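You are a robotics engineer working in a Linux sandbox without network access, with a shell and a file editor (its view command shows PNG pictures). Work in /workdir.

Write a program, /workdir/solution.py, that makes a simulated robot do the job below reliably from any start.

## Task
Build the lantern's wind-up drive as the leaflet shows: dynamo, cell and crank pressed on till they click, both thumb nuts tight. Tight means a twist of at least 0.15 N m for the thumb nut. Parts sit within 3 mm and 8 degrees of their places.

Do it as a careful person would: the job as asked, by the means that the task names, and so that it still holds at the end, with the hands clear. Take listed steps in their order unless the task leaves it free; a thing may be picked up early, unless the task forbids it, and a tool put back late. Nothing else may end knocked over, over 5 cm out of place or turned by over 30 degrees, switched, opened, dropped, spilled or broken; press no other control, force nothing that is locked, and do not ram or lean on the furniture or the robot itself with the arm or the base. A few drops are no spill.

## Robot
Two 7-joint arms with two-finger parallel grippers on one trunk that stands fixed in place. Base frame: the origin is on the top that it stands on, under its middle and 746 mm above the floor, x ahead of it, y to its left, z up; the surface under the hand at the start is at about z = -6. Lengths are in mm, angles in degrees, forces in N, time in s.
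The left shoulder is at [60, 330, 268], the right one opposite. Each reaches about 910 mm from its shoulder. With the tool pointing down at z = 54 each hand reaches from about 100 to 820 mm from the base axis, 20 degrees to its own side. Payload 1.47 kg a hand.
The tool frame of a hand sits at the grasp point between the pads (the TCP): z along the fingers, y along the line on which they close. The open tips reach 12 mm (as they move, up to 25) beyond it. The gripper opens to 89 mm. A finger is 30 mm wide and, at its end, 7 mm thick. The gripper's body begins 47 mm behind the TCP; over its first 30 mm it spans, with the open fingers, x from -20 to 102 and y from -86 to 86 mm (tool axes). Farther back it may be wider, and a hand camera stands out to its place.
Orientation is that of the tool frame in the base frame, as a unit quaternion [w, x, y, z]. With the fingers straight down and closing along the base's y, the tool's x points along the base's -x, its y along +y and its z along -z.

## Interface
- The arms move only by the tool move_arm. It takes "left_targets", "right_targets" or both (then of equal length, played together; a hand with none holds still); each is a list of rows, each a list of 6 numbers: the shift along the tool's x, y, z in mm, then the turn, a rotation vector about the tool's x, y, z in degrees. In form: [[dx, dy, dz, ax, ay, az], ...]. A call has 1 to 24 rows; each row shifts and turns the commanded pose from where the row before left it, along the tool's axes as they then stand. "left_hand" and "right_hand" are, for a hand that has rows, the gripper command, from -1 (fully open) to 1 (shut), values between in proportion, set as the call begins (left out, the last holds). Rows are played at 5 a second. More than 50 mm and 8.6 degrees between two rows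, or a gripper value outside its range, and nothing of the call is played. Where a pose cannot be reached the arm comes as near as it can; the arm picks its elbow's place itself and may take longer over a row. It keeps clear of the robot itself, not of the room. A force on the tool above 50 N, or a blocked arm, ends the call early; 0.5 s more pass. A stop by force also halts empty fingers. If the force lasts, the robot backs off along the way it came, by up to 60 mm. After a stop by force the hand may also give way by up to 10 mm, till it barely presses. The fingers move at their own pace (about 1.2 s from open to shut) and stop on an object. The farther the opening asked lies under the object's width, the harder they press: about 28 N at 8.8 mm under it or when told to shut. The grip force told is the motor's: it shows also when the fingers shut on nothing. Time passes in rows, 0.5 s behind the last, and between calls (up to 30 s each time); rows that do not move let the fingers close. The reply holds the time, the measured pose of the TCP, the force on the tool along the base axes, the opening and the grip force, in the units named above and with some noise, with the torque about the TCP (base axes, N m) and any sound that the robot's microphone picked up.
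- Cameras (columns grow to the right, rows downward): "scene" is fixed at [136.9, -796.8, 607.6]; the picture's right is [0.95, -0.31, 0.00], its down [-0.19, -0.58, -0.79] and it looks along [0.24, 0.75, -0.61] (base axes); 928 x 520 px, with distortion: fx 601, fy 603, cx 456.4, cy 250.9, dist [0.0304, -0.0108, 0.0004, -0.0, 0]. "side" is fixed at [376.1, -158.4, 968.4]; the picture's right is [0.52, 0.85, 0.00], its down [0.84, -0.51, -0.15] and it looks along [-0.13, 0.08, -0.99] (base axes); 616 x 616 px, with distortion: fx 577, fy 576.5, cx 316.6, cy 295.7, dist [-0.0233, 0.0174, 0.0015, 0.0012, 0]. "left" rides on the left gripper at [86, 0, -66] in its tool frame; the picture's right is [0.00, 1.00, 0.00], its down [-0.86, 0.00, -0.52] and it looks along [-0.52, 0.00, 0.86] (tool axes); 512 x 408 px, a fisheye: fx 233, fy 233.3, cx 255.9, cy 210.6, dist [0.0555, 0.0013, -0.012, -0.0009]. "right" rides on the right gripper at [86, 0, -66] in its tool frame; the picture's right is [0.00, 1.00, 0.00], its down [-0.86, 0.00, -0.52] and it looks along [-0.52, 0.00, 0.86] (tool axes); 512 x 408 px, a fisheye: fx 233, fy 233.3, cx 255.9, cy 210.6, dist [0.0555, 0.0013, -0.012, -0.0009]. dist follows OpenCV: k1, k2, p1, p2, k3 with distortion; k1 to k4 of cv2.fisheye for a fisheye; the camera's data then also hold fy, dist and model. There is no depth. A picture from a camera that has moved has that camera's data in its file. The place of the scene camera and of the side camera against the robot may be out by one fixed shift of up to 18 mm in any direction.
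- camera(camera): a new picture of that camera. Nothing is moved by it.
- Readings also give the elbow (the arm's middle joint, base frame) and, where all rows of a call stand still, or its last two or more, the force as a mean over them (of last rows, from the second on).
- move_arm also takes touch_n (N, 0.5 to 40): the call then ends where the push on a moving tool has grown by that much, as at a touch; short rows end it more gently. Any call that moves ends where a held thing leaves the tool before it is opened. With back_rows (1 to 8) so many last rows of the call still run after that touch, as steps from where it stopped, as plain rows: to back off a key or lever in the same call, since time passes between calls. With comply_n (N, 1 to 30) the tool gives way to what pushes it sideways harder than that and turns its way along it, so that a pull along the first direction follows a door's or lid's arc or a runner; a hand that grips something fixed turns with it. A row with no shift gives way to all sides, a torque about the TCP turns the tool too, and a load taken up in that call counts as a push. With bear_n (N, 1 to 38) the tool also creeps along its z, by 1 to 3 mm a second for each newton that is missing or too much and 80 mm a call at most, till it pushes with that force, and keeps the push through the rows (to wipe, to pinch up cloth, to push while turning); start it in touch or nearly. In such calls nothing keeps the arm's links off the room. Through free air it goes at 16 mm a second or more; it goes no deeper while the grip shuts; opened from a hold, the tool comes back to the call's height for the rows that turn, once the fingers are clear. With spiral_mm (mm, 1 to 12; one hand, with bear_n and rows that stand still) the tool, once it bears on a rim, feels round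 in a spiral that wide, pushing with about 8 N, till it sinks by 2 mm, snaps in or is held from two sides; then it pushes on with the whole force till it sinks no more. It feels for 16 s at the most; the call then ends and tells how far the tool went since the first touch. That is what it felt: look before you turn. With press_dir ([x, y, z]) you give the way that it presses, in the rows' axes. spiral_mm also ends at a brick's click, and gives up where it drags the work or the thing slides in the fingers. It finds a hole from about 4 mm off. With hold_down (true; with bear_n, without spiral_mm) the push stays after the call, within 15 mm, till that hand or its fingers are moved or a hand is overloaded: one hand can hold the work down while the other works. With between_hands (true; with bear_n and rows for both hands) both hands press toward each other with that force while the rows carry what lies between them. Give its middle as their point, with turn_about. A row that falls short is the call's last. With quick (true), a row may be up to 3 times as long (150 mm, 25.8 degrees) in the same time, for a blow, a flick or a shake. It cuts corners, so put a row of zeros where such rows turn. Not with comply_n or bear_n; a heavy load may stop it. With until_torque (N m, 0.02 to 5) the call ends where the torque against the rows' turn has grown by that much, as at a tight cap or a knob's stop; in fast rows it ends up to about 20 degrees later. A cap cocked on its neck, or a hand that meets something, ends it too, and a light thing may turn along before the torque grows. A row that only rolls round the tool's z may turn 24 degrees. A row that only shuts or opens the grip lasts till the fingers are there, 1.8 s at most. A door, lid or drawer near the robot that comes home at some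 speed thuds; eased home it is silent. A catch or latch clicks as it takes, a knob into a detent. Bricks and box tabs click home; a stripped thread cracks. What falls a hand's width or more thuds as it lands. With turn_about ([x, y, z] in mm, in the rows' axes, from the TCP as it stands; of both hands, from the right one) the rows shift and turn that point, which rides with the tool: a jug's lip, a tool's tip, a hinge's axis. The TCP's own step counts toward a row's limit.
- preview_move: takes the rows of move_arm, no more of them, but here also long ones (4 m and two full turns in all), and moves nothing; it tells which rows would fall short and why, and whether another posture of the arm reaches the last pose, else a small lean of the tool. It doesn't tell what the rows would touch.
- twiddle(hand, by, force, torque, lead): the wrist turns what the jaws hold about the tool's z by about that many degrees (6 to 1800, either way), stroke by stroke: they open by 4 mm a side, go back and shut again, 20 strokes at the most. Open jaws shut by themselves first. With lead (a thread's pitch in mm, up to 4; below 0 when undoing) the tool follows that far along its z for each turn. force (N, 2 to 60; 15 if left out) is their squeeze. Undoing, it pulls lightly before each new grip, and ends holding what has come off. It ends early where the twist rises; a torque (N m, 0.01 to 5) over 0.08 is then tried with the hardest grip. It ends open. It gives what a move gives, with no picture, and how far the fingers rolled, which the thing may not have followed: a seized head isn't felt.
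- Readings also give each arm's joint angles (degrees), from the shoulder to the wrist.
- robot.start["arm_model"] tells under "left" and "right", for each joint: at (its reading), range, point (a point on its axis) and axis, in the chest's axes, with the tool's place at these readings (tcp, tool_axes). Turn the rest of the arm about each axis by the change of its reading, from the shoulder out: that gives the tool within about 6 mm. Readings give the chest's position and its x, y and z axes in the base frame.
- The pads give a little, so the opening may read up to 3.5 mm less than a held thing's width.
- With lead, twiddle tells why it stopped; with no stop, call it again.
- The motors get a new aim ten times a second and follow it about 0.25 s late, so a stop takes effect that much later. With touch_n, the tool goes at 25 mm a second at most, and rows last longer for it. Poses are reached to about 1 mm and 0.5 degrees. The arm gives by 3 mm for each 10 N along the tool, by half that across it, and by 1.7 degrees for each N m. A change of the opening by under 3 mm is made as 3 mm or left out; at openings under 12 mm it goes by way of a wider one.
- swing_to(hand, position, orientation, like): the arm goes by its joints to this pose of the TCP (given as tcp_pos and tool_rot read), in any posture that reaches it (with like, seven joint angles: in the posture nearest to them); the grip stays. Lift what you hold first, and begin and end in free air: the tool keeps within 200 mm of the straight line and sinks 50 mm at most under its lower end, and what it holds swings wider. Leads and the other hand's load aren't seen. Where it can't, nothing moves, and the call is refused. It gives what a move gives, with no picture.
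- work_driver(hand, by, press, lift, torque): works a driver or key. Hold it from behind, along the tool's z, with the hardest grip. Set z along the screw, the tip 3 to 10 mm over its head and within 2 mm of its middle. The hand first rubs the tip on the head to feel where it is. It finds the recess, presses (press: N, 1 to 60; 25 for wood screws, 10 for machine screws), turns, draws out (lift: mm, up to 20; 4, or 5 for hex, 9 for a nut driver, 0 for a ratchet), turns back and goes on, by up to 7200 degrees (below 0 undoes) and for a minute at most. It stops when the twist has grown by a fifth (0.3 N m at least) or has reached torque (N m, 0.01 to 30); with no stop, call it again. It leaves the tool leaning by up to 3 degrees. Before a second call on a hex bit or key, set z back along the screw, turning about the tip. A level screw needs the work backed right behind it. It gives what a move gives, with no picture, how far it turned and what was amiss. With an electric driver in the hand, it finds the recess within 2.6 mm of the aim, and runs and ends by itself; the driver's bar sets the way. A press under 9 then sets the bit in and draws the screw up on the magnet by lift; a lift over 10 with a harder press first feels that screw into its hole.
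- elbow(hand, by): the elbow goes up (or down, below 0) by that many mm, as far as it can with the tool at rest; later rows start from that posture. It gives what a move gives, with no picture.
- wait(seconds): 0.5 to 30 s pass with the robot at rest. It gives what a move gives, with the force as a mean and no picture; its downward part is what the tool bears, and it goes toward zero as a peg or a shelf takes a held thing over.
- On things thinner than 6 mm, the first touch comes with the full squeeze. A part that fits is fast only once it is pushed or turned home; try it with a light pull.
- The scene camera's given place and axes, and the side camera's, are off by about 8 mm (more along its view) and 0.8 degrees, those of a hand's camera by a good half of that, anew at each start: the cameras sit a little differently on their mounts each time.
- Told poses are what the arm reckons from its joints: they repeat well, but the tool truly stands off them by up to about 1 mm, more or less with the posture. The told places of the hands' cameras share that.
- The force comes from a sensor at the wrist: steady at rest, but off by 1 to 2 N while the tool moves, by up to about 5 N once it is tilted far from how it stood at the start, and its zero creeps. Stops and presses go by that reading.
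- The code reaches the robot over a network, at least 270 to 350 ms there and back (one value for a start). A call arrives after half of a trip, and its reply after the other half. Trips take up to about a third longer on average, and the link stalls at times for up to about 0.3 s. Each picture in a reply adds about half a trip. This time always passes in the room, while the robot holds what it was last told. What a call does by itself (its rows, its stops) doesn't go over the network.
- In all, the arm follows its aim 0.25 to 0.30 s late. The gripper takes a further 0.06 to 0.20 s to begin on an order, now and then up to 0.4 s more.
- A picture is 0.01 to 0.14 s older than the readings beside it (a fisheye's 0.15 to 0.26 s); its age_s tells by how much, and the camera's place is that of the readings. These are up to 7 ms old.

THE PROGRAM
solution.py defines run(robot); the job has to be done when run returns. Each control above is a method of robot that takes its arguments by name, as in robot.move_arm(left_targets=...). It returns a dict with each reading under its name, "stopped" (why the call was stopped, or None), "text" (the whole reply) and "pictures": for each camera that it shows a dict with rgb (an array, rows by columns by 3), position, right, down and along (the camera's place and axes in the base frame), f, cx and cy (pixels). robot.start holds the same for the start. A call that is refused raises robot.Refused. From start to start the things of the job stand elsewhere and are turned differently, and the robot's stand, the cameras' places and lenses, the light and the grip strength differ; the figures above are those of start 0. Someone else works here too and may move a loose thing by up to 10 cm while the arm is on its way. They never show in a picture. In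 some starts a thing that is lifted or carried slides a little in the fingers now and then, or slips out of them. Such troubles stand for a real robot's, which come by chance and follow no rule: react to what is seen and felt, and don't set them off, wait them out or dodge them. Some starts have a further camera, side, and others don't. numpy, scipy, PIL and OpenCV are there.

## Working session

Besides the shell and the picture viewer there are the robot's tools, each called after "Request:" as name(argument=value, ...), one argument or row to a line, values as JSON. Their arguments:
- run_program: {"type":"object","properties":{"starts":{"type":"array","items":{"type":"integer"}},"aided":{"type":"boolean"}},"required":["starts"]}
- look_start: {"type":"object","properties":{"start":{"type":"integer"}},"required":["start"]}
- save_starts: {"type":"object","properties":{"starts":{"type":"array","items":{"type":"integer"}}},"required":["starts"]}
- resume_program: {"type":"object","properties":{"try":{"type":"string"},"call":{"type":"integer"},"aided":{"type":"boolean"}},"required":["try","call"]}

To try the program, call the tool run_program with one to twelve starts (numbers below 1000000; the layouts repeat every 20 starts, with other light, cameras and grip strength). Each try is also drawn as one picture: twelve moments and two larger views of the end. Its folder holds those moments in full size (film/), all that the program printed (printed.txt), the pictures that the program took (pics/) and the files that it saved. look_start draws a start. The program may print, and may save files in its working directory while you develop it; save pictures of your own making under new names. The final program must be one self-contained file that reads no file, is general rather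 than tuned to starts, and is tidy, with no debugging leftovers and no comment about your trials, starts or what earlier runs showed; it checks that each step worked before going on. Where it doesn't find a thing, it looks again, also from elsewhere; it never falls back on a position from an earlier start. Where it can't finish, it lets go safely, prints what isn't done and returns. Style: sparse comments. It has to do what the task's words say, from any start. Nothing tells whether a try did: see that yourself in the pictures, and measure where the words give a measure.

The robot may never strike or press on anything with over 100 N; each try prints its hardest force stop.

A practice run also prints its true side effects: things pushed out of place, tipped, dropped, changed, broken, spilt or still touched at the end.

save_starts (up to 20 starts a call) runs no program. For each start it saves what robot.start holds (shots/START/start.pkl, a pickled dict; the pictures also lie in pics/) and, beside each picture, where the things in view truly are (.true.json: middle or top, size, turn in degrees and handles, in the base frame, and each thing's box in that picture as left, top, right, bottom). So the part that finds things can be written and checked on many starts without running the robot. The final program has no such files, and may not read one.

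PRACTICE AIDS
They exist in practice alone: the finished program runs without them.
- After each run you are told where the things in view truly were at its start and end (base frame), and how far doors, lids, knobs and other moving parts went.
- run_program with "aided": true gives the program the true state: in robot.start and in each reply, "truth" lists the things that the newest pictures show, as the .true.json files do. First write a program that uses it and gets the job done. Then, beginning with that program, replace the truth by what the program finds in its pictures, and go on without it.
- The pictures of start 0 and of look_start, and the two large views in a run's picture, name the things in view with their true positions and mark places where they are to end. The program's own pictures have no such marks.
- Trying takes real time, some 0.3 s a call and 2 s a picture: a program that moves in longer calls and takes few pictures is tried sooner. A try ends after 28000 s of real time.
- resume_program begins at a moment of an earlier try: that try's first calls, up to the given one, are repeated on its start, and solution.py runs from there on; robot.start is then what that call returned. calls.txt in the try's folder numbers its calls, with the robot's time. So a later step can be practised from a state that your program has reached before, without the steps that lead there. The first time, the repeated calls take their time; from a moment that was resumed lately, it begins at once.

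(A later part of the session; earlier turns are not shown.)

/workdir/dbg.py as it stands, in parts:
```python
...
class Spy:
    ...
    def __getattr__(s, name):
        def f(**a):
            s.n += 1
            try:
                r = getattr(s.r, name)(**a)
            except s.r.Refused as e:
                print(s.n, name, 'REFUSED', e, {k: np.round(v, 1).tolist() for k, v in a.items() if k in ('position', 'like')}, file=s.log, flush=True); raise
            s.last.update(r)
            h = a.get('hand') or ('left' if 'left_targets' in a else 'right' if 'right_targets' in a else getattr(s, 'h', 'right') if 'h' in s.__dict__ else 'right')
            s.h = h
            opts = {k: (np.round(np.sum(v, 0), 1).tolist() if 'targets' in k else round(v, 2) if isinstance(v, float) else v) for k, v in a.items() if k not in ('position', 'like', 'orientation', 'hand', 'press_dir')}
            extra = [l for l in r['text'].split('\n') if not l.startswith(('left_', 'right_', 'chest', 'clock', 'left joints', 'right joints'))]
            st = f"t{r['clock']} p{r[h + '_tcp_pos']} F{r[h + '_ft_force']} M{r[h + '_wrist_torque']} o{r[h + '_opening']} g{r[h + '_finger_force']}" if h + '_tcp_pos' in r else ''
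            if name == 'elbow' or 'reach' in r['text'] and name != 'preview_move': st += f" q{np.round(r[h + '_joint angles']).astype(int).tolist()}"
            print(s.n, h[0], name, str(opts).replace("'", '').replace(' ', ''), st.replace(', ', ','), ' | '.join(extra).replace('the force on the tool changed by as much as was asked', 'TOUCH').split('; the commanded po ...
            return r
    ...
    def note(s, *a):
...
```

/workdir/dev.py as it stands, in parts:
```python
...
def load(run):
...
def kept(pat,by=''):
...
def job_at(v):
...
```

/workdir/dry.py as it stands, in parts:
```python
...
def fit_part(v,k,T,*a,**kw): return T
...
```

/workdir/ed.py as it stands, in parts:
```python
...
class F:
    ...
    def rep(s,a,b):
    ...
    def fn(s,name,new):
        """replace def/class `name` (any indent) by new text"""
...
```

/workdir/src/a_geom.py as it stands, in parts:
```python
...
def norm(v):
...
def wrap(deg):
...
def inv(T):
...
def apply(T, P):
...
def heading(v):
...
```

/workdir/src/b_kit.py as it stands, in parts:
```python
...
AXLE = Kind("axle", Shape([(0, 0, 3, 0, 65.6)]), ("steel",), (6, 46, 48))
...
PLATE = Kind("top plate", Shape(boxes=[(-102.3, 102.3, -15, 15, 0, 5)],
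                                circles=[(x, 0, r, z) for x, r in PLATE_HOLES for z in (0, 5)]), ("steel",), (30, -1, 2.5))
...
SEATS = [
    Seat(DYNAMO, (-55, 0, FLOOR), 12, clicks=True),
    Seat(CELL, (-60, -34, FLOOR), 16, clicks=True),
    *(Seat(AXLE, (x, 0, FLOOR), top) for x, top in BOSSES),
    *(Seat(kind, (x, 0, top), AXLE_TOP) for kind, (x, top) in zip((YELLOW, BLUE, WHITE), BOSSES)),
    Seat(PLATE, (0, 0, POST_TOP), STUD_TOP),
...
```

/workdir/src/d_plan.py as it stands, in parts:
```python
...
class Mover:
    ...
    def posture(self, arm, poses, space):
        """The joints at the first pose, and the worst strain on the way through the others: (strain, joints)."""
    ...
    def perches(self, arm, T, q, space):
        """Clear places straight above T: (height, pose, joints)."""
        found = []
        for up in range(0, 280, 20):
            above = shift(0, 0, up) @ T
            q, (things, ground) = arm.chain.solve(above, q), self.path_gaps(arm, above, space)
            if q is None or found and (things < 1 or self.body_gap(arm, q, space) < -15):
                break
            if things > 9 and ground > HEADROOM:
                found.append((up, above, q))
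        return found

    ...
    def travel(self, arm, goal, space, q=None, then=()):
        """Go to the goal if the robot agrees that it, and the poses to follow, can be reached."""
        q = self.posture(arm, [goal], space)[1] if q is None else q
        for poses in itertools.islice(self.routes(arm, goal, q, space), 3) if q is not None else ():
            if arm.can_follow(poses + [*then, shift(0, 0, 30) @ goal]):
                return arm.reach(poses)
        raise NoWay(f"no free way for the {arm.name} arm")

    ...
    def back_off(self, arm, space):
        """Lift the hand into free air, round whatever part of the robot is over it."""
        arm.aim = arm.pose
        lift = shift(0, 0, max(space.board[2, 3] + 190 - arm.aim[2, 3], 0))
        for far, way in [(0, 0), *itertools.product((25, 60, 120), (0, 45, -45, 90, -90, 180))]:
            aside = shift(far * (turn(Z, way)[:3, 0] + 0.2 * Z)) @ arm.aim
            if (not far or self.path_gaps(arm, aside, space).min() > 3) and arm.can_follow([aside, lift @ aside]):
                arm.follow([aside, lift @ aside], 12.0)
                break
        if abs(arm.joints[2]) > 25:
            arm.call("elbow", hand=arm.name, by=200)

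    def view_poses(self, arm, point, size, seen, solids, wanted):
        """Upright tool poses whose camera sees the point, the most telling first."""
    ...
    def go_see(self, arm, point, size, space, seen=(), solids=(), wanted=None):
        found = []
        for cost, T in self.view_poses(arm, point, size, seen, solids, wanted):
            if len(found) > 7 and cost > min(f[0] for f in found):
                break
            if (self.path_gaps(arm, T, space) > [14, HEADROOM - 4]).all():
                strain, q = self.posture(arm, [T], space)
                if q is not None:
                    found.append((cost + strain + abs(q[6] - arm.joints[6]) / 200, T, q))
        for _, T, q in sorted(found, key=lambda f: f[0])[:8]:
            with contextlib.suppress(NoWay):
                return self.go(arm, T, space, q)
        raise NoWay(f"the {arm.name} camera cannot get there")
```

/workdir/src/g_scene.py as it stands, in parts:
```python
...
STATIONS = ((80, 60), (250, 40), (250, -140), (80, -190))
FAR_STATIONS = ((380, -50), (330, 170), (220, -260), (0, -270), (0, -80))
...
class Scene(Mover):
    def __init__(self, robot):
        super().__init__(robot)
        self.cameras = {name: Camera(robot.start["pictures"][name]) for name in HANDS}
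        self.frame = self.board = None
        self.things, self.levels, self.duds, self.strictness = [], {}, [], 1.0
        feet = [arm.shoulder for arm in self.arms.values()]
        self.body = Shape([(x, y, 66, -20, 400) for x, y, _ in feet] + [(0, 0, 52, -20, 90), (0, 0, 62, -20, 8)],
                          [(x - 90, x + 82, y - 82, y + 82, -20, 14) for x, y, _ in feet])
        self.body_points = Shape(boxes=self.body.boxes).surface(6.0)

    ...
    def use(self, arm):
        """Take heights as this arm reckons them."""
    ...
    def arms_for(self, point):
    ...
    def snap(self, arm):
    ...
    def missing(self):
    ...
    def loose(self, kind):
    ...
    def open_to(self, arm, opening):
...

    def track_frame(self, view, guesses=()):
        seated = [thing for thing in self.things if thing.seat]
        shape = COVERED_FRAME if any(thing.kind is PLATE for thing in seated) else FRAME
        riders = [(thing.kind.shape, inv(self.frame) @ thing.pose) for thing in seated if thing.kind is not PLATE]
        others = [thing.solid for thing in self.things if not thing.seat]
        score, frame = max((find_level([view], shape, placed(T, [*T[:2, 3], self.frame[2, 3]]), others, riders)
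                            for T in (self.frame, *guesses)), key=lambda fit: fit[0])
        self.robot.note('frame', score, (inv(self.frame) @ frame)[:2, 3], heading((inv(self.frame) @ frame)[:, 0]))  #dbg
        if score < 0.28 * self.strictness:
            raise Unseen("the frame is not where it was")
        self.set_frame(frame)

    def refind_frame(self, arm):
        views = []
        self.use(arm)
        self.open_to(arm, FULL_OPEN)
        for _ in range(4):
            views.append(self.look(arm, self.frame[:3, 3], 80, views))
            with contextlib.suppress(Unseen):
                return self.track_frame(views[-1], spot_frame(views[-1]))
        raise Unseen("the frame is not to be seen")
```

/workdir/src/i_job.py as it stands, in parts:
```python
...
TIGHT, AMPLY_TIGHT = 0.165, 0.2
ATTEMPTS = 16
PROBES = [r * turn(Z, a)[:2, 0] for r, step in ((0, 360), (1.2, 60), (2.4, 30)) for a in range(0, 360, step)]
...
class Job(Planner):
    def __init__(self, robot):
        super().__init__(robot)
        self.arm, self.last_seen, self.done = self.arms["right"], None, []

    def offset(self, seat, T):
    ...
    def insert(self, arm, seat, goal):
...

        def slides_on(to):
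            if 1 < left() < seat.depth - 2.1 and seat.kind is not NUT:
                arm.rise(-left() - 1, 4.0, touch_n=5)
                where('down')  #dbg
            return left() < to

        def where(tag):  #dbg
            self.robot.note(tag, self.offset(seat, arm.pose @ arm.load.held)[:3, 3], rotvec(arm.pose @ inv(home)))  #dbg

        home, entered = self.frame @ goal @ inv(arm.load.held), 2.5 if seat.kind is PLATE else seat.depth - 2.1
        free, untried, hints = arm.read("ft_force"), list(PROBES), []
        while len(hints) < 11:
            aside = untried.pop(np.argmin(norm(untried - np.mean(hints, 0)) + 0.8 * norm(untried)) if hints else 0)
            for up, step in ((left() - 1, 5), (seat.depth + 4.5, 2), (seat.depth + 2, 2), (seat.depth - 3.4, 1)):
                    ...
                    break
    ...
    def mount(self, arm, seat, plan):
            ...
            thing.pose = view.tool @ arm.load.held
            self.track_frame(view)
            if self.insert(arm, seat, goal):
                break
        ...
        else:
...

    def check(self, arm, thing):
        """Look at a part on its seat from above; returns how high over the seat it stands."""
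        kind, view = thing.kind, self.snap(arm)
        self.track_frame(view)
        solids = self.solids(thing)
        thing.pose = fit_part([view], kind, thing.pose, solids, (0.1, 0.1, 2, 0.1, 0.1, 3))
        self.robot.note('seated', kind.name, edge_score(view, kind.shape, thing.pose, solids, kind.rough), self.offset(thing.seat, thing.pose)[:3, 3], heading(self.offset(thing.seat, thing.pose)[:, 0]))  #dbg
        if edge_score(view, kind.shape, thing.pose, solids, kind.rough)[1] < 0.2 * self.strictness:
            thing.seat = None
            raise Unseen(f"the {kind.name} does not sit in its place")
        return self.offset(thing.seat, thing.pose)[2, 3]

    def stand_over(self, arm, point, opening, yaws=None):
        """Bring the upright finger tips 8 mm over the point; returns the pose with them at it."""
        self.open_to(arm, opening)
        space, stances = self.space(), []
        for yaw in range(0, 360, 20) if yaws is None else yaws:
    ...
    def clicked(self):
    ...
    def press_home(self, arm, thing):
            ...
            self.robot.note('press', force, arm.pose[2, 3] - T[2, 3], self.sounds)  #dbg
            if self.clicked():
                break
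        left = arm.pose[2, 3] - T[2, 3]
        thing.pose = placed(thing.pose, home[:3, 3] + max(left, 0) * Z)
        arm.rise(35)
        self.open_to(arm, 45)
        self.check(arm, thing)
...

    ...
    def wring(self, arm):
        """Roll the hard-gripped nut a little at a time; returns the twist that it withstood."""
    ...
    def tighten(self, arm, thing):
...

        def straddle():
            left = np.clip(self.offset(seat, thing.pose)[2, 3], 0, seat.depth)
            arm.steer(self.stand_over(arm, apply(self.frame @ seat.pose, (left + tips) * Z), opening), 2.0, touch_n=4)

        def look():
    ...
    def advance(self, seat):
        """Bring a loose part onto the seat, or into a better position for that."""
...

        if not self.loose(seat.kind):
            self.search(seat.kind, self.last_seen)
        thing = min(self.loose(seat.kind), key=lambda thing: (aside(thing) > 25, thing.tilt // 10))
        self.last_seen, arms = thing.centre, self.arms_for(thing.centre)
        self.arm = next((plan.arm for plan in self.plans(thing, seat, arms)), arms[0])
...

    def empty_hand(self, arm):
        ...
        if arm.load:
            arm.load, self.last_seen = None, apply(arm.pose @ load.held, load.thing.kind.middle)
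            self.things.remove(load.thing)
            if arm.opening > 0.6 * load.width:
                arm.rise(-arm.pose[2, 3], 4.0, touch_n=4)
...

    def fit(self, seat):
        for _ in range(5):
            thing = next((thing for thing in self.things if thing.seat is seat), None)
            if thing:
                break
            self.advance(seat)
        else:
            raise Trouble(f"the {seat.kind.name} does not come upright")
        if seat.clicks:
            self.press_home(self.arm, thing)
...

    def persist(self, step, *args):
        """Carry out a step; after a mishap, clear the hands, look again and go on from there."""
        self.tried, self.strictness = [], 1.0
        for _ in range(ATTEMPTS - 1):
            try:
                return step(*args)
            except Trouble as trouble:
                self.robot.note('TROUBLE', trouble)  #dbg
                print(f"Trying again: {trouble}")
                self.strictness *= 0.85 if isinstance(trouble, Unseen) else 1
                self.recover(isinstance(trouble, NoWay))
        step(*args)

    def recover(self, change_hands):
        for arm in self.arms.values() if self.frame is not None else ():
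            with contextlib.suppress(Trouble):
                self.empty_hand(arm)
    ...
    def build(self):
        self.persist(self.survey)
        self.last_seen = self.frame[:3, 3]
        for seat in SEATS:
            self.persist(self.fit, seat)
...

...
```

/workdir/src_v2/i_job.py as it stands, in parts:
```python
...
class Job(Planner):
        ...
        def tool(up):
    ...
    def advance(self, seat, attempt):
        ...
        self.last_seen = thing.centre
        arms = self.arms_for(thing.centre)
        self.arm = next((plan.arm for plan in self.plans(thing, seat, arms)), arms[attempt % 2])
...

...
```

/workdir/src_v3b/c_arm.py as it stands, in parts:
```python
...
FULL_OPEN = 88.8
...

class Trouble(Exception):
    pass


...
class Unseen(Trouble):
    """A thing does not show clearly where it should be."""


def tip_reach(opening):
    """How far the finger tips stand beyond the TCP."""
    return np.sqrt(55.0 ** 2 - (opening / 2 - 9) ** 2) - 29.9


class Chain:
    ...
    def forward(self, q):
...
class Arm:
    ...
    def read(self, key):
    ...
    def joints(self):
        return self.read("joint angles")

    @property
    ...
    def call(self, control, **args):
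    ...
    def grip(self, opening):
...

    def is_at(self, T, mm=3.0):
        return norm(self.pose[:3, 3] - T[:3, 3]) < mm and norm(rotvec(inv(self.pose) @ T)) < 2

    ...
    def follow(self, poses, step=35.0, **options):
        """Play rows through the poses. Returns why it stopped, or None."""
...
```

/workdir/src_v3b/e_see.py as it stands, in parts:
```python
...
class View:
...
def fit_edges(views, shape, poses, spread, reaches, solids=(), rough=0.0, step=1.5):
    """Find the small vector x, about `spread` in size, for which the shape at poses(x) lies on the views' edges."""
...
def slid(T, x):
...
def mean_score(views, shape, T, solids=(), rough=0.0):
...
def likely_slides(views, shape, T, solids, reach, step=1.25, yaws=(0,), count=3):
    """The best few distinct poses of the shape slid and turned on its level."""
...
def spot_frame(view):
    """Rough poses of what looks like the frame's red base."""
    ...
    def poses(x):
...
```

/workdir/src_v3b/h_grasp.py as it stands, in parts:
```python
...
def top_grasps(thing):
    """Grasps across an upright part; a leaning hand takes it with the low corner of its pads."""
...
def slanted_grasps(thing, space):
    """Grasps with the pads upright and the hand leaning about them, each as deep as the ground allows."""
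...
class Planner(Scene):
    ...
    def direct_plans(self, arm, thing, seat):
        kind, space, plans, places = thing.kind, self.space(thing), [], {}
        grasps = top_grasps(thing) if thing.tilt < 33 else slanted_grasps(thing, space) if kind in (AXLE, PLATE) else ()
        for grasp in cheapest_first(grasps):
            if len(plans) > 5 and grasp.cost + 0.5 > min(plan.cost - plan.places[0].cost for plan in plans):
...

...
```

View /tmp/a.png

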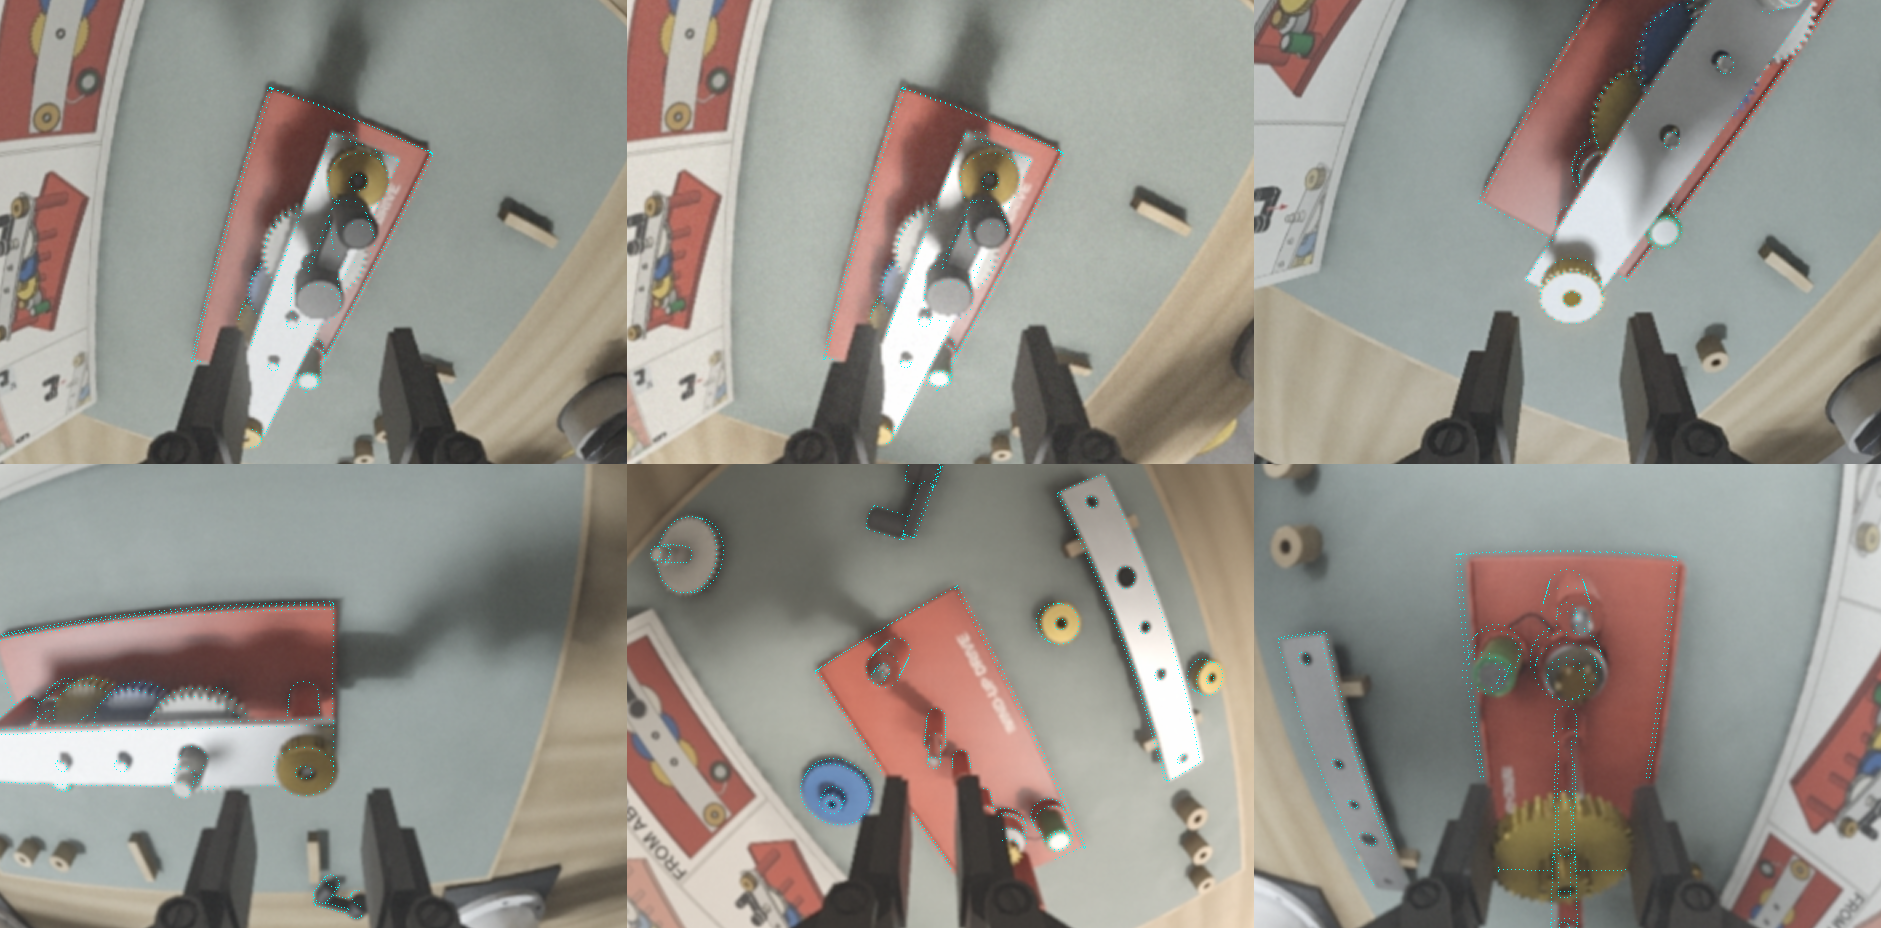

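```bash
cd /workdir && cat > /tmp/s.py <<'EOF'
exec(open('dev.py').read())
def find_level(views, shape, T, solids=(), riders=(), reach=10.0, yaw=5.0):
    def hiding(pose):
        return [*solids, *((rider, pose @ place) for rider, place in riders)]
    fits = []
    for guess in (T, *likely_slides(views, shape, T, hiding(T), reach, reach / 8, np.linspace(-yaw, yaw, 15))):
        pose = slid(guess, fit_edges(views, shape, lambda x: [slid(guess, x)] * len(views), [5, 5, 0.01, 3],
                                     (4, 2.5, 1.5, 1.5), hiding(guess), step=2.0))
        fits.append((mean_score(views, shape, pose, hiding(pose)), pose))
    print('   stay %.2f'%mean_score(views,shape,T,hiding(T)),*['%.2f %s %.1f |'%(s,(inv(T)@P)[:2,3].round(1),heading((inv(T)@P)[:,0])) for s,P in fits])
    return max(fits, key=lambda fit: fit[0])
for r in sorted(glob.glob('runs/012_*')):
    for m in re.finditer(r'## @(\d+) frame (\S+) \[(\S+),(\S+)\] (\S+)',open(r+'/log.txt').read()):
        if np.hypot(float(m[3]),float(m[4]))>2.4 and int(m[1])<(240 if r[-2:] in('10','18') else 9999):
            v=next(kept(f'{r[5:]}/k{int(m[1]):04d}')); j=job_at(v); j.robot.note=lambda *a:0
            if v.d['load']:
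                t=min((t for t in j.things if t.kind.name==v.d['load'][0] and not t.seat),key=lambda t:norm(t.centre-v.tool[:3,3])); t.pose=v.tool@v.d['load'][1]
            print(r[9:],m[0][3:],v.d['by'],v.d['hand']); j.track_frame(v)
EOF
python3 - < /tmp/s.py
```

```text
start11 @319 frame 0.45 [0.68,-3.39] -0.01 mount_advance left
   stay 0.31 0.44 [ 2.5 -0.9] 0.1 | 0.36 [ 1.  -2.4] 1.1 | 0.45 [ 0.7 -3.4] -0.0 | 0.44 [ 2.5 -0.9] 0.2 |
start11 @573 frame 0.38 [-0.95,-2.79] 0.20 mount_advance left
   stay 0.30 0.36 [-0.5 -1.4] -0.6 | 0.36 [-0.6 -1.3] -0.7 | 0.36 [-3.2 -3. ] 0.3 | 0.39 [-0.6 -3.1] 0.4 |
start12 @459 frame 0.40 [2.30,2.09] 0.23 check_mount right
   stay 0.24 0.36 [2.6 0.9] 1.0 | 0.40 [2.3 2.1] 0.3 | 0.40 [2.3 2.1] 0.2 | 0.40 [2.2 2.1] 0.2 |
start12 @530 frame 0.41 [4.04,1.40] 0.18 check_look right
   stay 0.17 0.39 [1.4 1.3] 0.1 | 0.40 [1.3 1.4] 0.2 | 0.40 [1.5 1.4] 0.2 | 0.41 [4.  1.4] 0.2 |
start12 @539 frame 0.53 [-3.23,-0.71] -0.14 look_refind_frame right
   stay 0.38 0.53 [-3.1 -0.7] -0.1 | 0.53 [-3.2 -0.7] -0.1 | 0.53 [-3.2 -0.7] -0.1 | 0.53 [-3.1 -0.7] -0.1 |
start15 @581 frame 0.49 [-1.62,-3.14] 1.08 check_look right
   stay 0.14 0.28 [-1.  -2.2] -0.2 | 0.49 [-1.5 -3.1] 1.1 | 0.49 [-1.6 -3.1] 1.1 | 0.49 [-1.4 -3.2] 1.1 |
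start15 @600 frame 0.40 [-2.92,1.01] -0.18 check_look right
   stay 0.26 0.38 [-0.2  1. ] -0.1 | 0.40 [-2.9  1. ] -0.2 | 0.38 [-0.2  1. ] -0.1 | 0.40 [-2.9  1. ] -0.2 |
start15 @621 frame 0.44 [-0.08,-3.39] -0.47 mount_advance right
   stay 0.30 0.34 [-0.8 -1.1] 0.5 | 0.44 [-0.3 -2.7] -0.7 | 0.43 [-0.4 -2.7] -0.7 | 0.44 [-0.1 -3.4] -0.5 |
start16 @725 frame 0.40 [1.05,-2.24] -0.09 look_refind_frame right
   stay 0.31 0.35 [ 1.  -0.6] 0.8 | 0.39 [ 1.1 -2.2] -0.1 | 0.40 [ 1.1 -2.2] -0.1 | 0.30 [ 3.5 -2.1] 1.3 |
start17 @521 frame 0.47 [2.66,2.52] -0.30 mount_advance right
   stay 0.33 0.42 [-0.7  0.4] -0.3 | 0.41 [-0.6  2.4] -0.9 | 0.47 [2.6 2.5] -0.3 | 0.42 [-0.7  0.4] -0.3 |
start17 @575 frame 0.38 [-2.58,-3.27] -0.70 check_mount right
   stay 0.36 0.37 [1.  0.1] 0.1 | 0.38 [-2.6 -3.3] -0.7 | 0.35 [-0.2 -3.2] -0.6 | 0.38 [-2.6 -3.3] -0.7 |
start7 @474 frame 0.43 [7.89,1.33] -0.09 check_mount right
   stay 0.38 0.42 [ 1.8 -0.2] -0.2 | 0.42 [ 0.9 -0.1] -0.0 | 0.42 [ 1.8 -0.2] -0.2 | 0.43 [7.9 1.3] -0.1 |
start7 @483 frame 0.54 [-7.86,-1.81] -0.09 look_refind_frame right
   stay 0.20 0.41 [-1.3 -1.8] -0.1 | 0.54 [-7.9 -1.8] -0.1 | 0.54 [-7.9 -1.8] -0.1 | 0.54 [-7.9 -1.8] -0.1 |
start8 @601 frame 0.48 [-2.10,-1.84] -0.02 mount_advance left
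   stay 0.31 0.43 [-0.6 -1.8] 0.0 | 0.48 [-2.1 -1.8] -0.0 | 0.43 [-0.8 -1.8] 0.0 | 0.42 [-3.6 -1.9] -0.0 |
start8 @634 frame 0.45 [2.18,2.33] -0.10 check_look left
   stay 0.44 0.45 [0.2 0.1] -0.0 | 0.40 [-0.1  1.4] -1.0 | 0.45 [2.2 2.3] -0.1 | 0.39 [0.2 2. ] -1.1 |
start9 @312 frame 0.45 [1.37,4.10] -0.25 mount_advance left
   stay 0.11 0.32 [1.4 2.6] 0.2 | 0.44 [1.4 4.1] -0.2 | 0.44 [1.4 4.1] -0.2 | 0.35 [4.  4.3] -0.1 |
start9 @615 frame 0.43 [-4.51,-0.89] -0.49 mount_advance right
   stay 0.31 0.42 [-1.5 -0.8] -0.3 | 0.43 [-1.8 -0.8] -0.3 | 0.38 [ 1.4 -0.6] -0.1 | 0.43 [-4.5 -0.9] -0.5 |
start9 @663 frame 0.38 [-0.78,-2.62] -1.85 check_look right
   stay 0.29 0.29 [ 0.1 -0.4] -0.3 | 0.38 [-0.8 -2.6] -1.9 | 0.29 [ 0.1 -0.4] -0.3 | 0.35 [ 3.1 -3.2] -1.5 |
```

```bash
cd /workdir && cat > /tmp/e.py <<'EOF'
from ed import F
f=F('c_arm.py')
f.rep('''class Trouble(Exception):
    pass
''','''class Trouble(Exception):
    weight = 1
''')
f.rep('''    """A thing does not show clearly where it should be."""
''','''    """A thing does not show clearly where it should be."""


class Lost(Unseen):
    """A part does not show anywhere."""
    weight = 3
''')
f.rep('''        return self.read("joint angles")
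''','''        """The elbow-up posture for the present pose; the arm may hold its elbow a little aside from that."""
        told, q = self.read("joint angles"), self.chain.posture(self.pose)
        return told if q is None else np.r_[q[:6], told[6] + wrap(q[6] - told[6])]
''')
f.rep('''    def is_at(self''','''    def raise_elbow(self):
        if self.read("elbow")[2] < self.chain.forward(self.joints)[1][3, 2] - 30:
            self.call("elbow", hand=self.name, by=200)

    def is_at(self''')
f=F('d_plan.py')
f.rep('''        if abs(arm.joints[2]) > 25:
            arm.call("elbow", hand=arm.name, by=200)
''','''        arm.raise_elbow()
''')
f.rep('''        q = self.posture(arm, [goal], space)[1] if q is None else q
''','''        q = self.posture(arm, [goal], space)[1] if q is None else q
        if not arm.load:
            arm.raise_elbow()
''')
f.rep('''        found = []
        for cost, T in self.view_poses(''','''        found, roll = [], arm.joints[6]
        for cost, T in self.view_poses(''').rep("cost + strain + abs(q[6] - arm.joints[6]) / 200","cost + strain + abs(q[6] - roll) / 200")
f=F('e_see.py')
f.rep('''        fits.append((mean_score(views, shape, pose, hiding(pose)), pose))
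    return max(fits, key=lambda fit: fit[0])''','''        fits.append((mean_score(views, shape, pose, hiding(pose)), pose))
    return max(fits, key=lambda fit: fit[0] - 0.018 * min(norm(fit[1][:3, 3] - T[:3, 3]), 5) / len(views))''')
f=F('g_scene.py')
f.rep("self.things, self.levels, self.duds, self.strictness = [], {}, [], 1.0","self.things, self.duds, self.levels, self.last_seen, self.strictness = [], [], {}, {}, 1.0")
f.fn('forget','''
    def lose(self, thing):
        self.things.remove(thing)
        self.last_seen[thing.kind] = thing.centre

    def forget(self, thing):
        self.lose(thing)
        self.duds.append(thing)
''')
f.fn('search','''
    def search(self, kind):
        """Look about, from where it was last seen outwards, until a missing part of the kind shows."""
        places = apply(self.board, [(side * x, y, 0) for x, y in STATIONS + FAR_STATIONS for side in (-1, 1)])
        near = np.array([*self.last_seen.get(kind, self.frame[:3, 3])[:2], self.board[2, 3]])
        known, views = len(self.loose(kind)), []
        for place in [near, near, near, *sorted(places, key=lambda place: norm(place - near))]:
            arm = self.arms_for(place)[0]
            self.use(arm)
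            with contextlib.suppress(NoWay):
                self.open_to(arm, FULL_OPEN)
                views.append(self.look(arm, place, 80, views[-2:]))
                if len(views) % 3 == 0:
                    self.identify(views[-9:])
            if len(self.loose(kind)) > known:
                return
        self.duds.clear()
        raise Lost(f"no {kind.name} is to be seen")
''')
f.rep("def track_frame(self, view, guesses=()):","def track_frame(self, views, guesses=()):").rep("find_level([view], shape,","find_level(views, shape,")
f.rep("self.track_frame(views[-1], spot_frame(views[-1]))","self.track_frame(views[-1:], spot_frame(views[-1]))")
f=F('h_grasp.py')
f.rep('''        grasps = top_grasps(thing) if thing.tilt < 33 else slanted_grasps(thing, space) if kind in (AXLE, PLATE) else ()
''','''        flat_axle = kind is AXLE and abs(thing.tilt - 90) < 1
        grasps = top_grasps(thing) if thing.tilt < 33 else slanted_grasps(thing, space) if flat_axle else ()
''')
f=F('i_job.py')
f.rep("ATTEMPTS = 16","PATIENCE = 18")
f.rep('self.arm, self.last_seen, self.done = self.arms["right"], None, []','self.arm, self.done = self.arms["right"], []')
f.rep('''        def slides_on(to):
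''','''        def slides_on(to):
''')
f.rep('''        home, entered = self.frame @ goal @ inv(arm.load.held), 2.5 if seat.kind is PLATE else seat.depth - 2.1
''','''        home, entered = self.frame @ goal @ inv(arm.load.held), 2.5 if seat.kind is PLATE else min(seat.depth - 2.1, 8)
''')
f.rep("            self.track_frame(view)\n            if self.insert","            self.track_frame([view])\n            if self.insert")
f.fn('check','''
    def check(self, arm, thing):
        """Look at a part on its seat, from other sides too if it shows poorly; returns its height over the seat."""
        kind, views = thing.kind, []
        for enough in (0.24, 0.24, 0.2):
            views.append(self.look(arm, thing.centre, min(kind.radius, 45), views, at=thing) if views else self.snap(arm))
            self.track_frame(views)
            solids = self.solids(thing)
            pose = fit_part(views, kind, thing.pose, solids, (0.1, 0.1, 2, 0.1, 0.1, 3))
            self.robot.note('seated', kind.name, len(views), mean_score(views, kind.shape, pose, solids, kind.rough), self.offset(thing.seat, pose)[:3, 3], heading(self.offset(thing.seat, pose)[:, 0]))  #dbg
            if mean_score(views, kind.shape, pose, solids, kind.rough) > enough * self.strictness:
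                thing.pose = pose
                return self.offset(thing.seat, pose)[2, 3]
        thing.seat = None
        raise Unseen(f"the {kind.name} does not sit in its place")
''')
f.rep('''            if self.clicked():
                break
        left = arm.pose[2, 3] - T[2, 3]
''','''            left = arm.pose[2, 3] - T[2, 3]
            if self.clicked() and left < 2:
                break
''')
f.rep('''        straddle()
        twist, gap = self.wring(arm), min(gap, look())
        if twist < TIGHT:
''','''        twist = 0.0
        for _ in range(2):
            if twist < AMPLY_TIGHT:
                straddle()
                twist, gap = max(twist, self.wring(arm)), min(gap, look())
        if twist < TIGHT:
''')
f.rep('''        if not self.loose(seat.kind):
            self.search(seat.kind, self.last_seen)
''','''        if seat.kind in self.missing():
            self.search(seat.kind)
''')
f.rep("self.last_seen, arms = thing.centre, self.arms_for(thing.centre)","arms = self.arms_for(thing.centre)")
f.rep('''            arm.load, self.last_seen = None, apply(arm.pose @ load.held, load.thing.kind.middle)
            self.things.remove(load.thing)
''','''            arm.load, load.thing.pose = None, arm.pose @ load.held
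            self.lose(load.thing)
''')
f.rep('''        for _ in range(5):
            thing = next((thing for thing in self.things if thing.seat is seat), None)
            if thing:
                break
            self.advance(seat)
        else:
            raise Trouble(f"the {seat.kind.name} does not come upright")
''','''        moves = 0
        while not (thing := next((thing for thing in self.things if thing.seat is seat), None)):
            if (moves := moves + 1) > 6:
                raise Trouble(f"the {seat.kind.name} does not come upright")
            self.advance(seat)
''')
f.fn('persist','''
    def persist(self, step, *args):
        """Carry out a step; after a mishap, clear the hands, look again and go on from there."""
        self.tried, self.strictness, patience = [], 1.0, PATIENCE
        while True:
            try:
                return step(*args)
            except Trouble as trouble:
                self.robot.note('TROUBLE', trouble)  #dbg
                patience -= trouble.weight
                if patience <= 0:
                    raise
                print(f"Trying again: {trouble}")
                self.strictness *= 0.85 if isinstance(trouble, Unseen) else 1
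                self.recover(isinstance(trouble, NoWay))
''')
f.rep("        self.last_seen = self.frame[:3, 3]\n","")
EOF
python3 - < /tmp/e.py; sed -i "s/if name == 'elbow' or 'reach' in r\['text'\] and name != 'preview_move':/if name == 'elbow' or name == 'move_arm' and ('reach' in r['text'] or len(a[h + '_targets']) > 8):/" dbg.py
cat > drop.py <<'EOF'


# dev only: lets go of each steel part once on its way, to practise the recovery
SEATS[:] = [s for s in SEATS if s.kind in (AXLE, PLATE)]
_reach, _dropped = Arm.reach, []
def reach(self, poses):
    if self.load and self.load.thing.pose[2, 2] > 0.99 and not hasattr(self.load.thing, 'found'):
        rng = np.random.default_rng(int(abs(self.pose[0, 3]) * 100))
        far = np.cumsum([0] + [norm(a[:3, 3] - b[:3, 3]) for a, b in zip(poses, poses[1:])])
        self.follow(poses[:max(1, int(np.searchsorted(far, rng.uniform(0.05, 0.9) * far[-2])))])
        self.grip(self.opening + 14); self.grip(0)
    return _reach(self, poses)
Arm.reach = reach
_identify = Scene.identify
def identify(self, views):
    n = len(self.things); _identify(self, views)
    for t in self.things[n:]: t.found = True
Scene.identify = identify
EOF
sh mk.sh; timeout 560 python3 dry.py 0 1 0.0 | tail -5
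```

```text
Traceback (most recent call last):
  File "/workdir/dry.py", line 49, in <module>
    try: j.build(); print('done')
         ~~~~~~~^^
  File "/workdir/src/i_job.py", line 326, in build
    self.persist(self.fit, seat)
    ~~~~~~~~~~~~^^^^^^^^^^^^^^^^
  File "/workdir/src/i_job.py", line 304, in persist
    return step(*args)
  File "/workdir/src/i_job.py", line 290, in fit
    self.advance(seat)
    ~~~~~~~~~~~~^^^^^^
  File "/workdir/src/i_job.py", line 251, in advance
    self.inspect(self.arm, thing)
    ~~~~~~~~~~~~^^^^^^^^^^^^^^^^^
  File "/workdir/src/g_scene.py", line 261, in inspect
    score, T = match_outline(views, kind, thing.pose, solids, self.space(thing))
               ~~~~~~~~~~~~~^^^^^^^^^^^^^^^^^^^^^^^^^^^^^^^^^^^^^^^^^^^^^^^^^^^^
TypeError: match_outline() takes 4 positional arguments but 5 were given
```

```bash
cd /workdir && cat dry.py | cut -c1-220
```

```text
# kinematic dry run with stubbed vision and random faults: only finds crashes
import sys
argv=sys.argv
src=open('/workdir/plantest.py').read().split("for n in map(int")[0]
exec(src)
n,seed,pf=int(argv[1]),int(argv[2]),float(argv[3]); rng=np.random.default_rng(seed)
j=setup(n,rng); R=j.robot; R.note=lambda *a: print(*a) if a[0]=='TROUBLE' else None; R.keep=lambda *a:None; R.width=0
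rd=j.arms['left'].readings
def reply(**k): return dict(dict(text='every row is in reach',stopped=None),**k)
def move_arm(**a):
    h='left' if 'left_targets' in a else 'right'; arm=j.arms[h]; T=arm.pose; assert 0<len(a[h+'_targets'])<=24
    for r in a[h+'_targets']:
        assert norm(r[:3])<=50 and norm(r[3:])<=8.6,r
        T=T@shift(r[:3])@spin(r[3:]); q=arm.chain.solve(T,arm.joints)
        if q is None: print('OOR',arm.joints.round(),T[:3,3].round()); return reply(text='out of reach')
        put(arm,T,q) if False else rd.update({h+'_tcp_pos':T[:3,3],h+'_tool_rot':np.roll(Rot.from_matrix(T[:3,:3]).as_quat(),1),h+'_joint angles':q})
        if 'touch_n' in a and (rng.random()<pf/8 or T[2,3]<5): return reply(stopped='touch')
    if h+'_hand' in a:
        o=FULL_OPEN*(1-a[h+'_hand'])/2; rd[h+'_opening']=max(o,R.width); R.width=0
    if arm.load and rng.random()<pf/3: rd[h+'_opening']=0
    if a[h+'_targets'][0][5]==1.2: rd[h+'_wrist_torque']=[0,0,rd[h+'_wrist_torque'][2]+0.1*(rng.random()>pf)]
    return reply(text='heard: snap' if a.get('bear_n',0)>20 and rng.random()>pf else '')
R.move_arm=move_arm; R.preview_move=lambda **a: reply(text='short' if rng.random()<pf else 'ok'); R.wait=R.elbow=lambda **a: reply(); R.twiddle=lambda **a: (move_arm(**{a['hand']+'_targets':[[0,0,a['by']/360,0,0,0]]}),re
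def camera(camera):
    p=dict(R.start['pictures'][camera]); C=j.arms[camera].pose@inv(tool_of(R.start,camera))@told_pose(p)
    p.update(position=C[:3,3],right=C[:3,0],down=C[:3,1],along=C[:3,2]); return dict(pictures={camera:p})
R.camera=camera
def fit_part(v,k,T,*a,**kw): return T
def edge_score(*a): return 100,0.5*(rng.random()>pf/3)
def find_level(v,s,T,*a,**k): return 0.5*(rng.random()>pf/3),T
def match_outline(v,k,T,s): return 0.6,T
def fit_held(v,k,h,*a): return h
def capped(v,T): return T
def spot_frame(v): return []
home={id(t):(t.kind,t.pose) for t in j.things}; keepalive=list(j.things)
def match_part(views,kind,centre,*a): return 1.0*(rng.random()>pf/3),min((t for t in j.things if t.kind is kind),key=lambda t:norm(t.centre-centre)).pose
def identify(views,*a):
    for t in keepalive:
        if t not in j.things: t.pose=home[id(t)][1]; t.seat=None; j.things.append(t)
j.identify=identify; j.survey=lambda:None
pk=j.pick
def pick(t,p): R.width=0; old=p.arm.grip; p.arm.grip=lambda o:(setattr(R,'width',p.grasp.width*(o==0)),old(o)); 
def pick(t,p):
    old=p.arm.grip; p.arm.grip=lambda o:(setattr(R,'width',p.grasp.width*(o==0)),old(o))
    try: return pk(t,p)
    finally: del p.arm.grip
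j.pick=pick
t0=time.time()
try: j.build(); print('done')
except Trouble as t: print('stopped',t)
j.stand_clear(); print(len(j.done),round(time.time()-t0))
```

```bash
cd /workdir && sed -i 's/def match_outline(v,k,T,s): /def match_outline(v,k,T,*a): /' dry.py && (timeout 500 python3 dry.py 0 1 0.0 | tail -5 &  timeout 500 python3 dry.py 0 2 0.03 | tail -12; wait); cat src/[a-z]_*.py dbg.py drop.py > solution.py; python3 -c "import solution"
```

```text
TROUBLE the frame is not where it was
Trying again: the frame is not where it was
done
12 132
done
12 135
```

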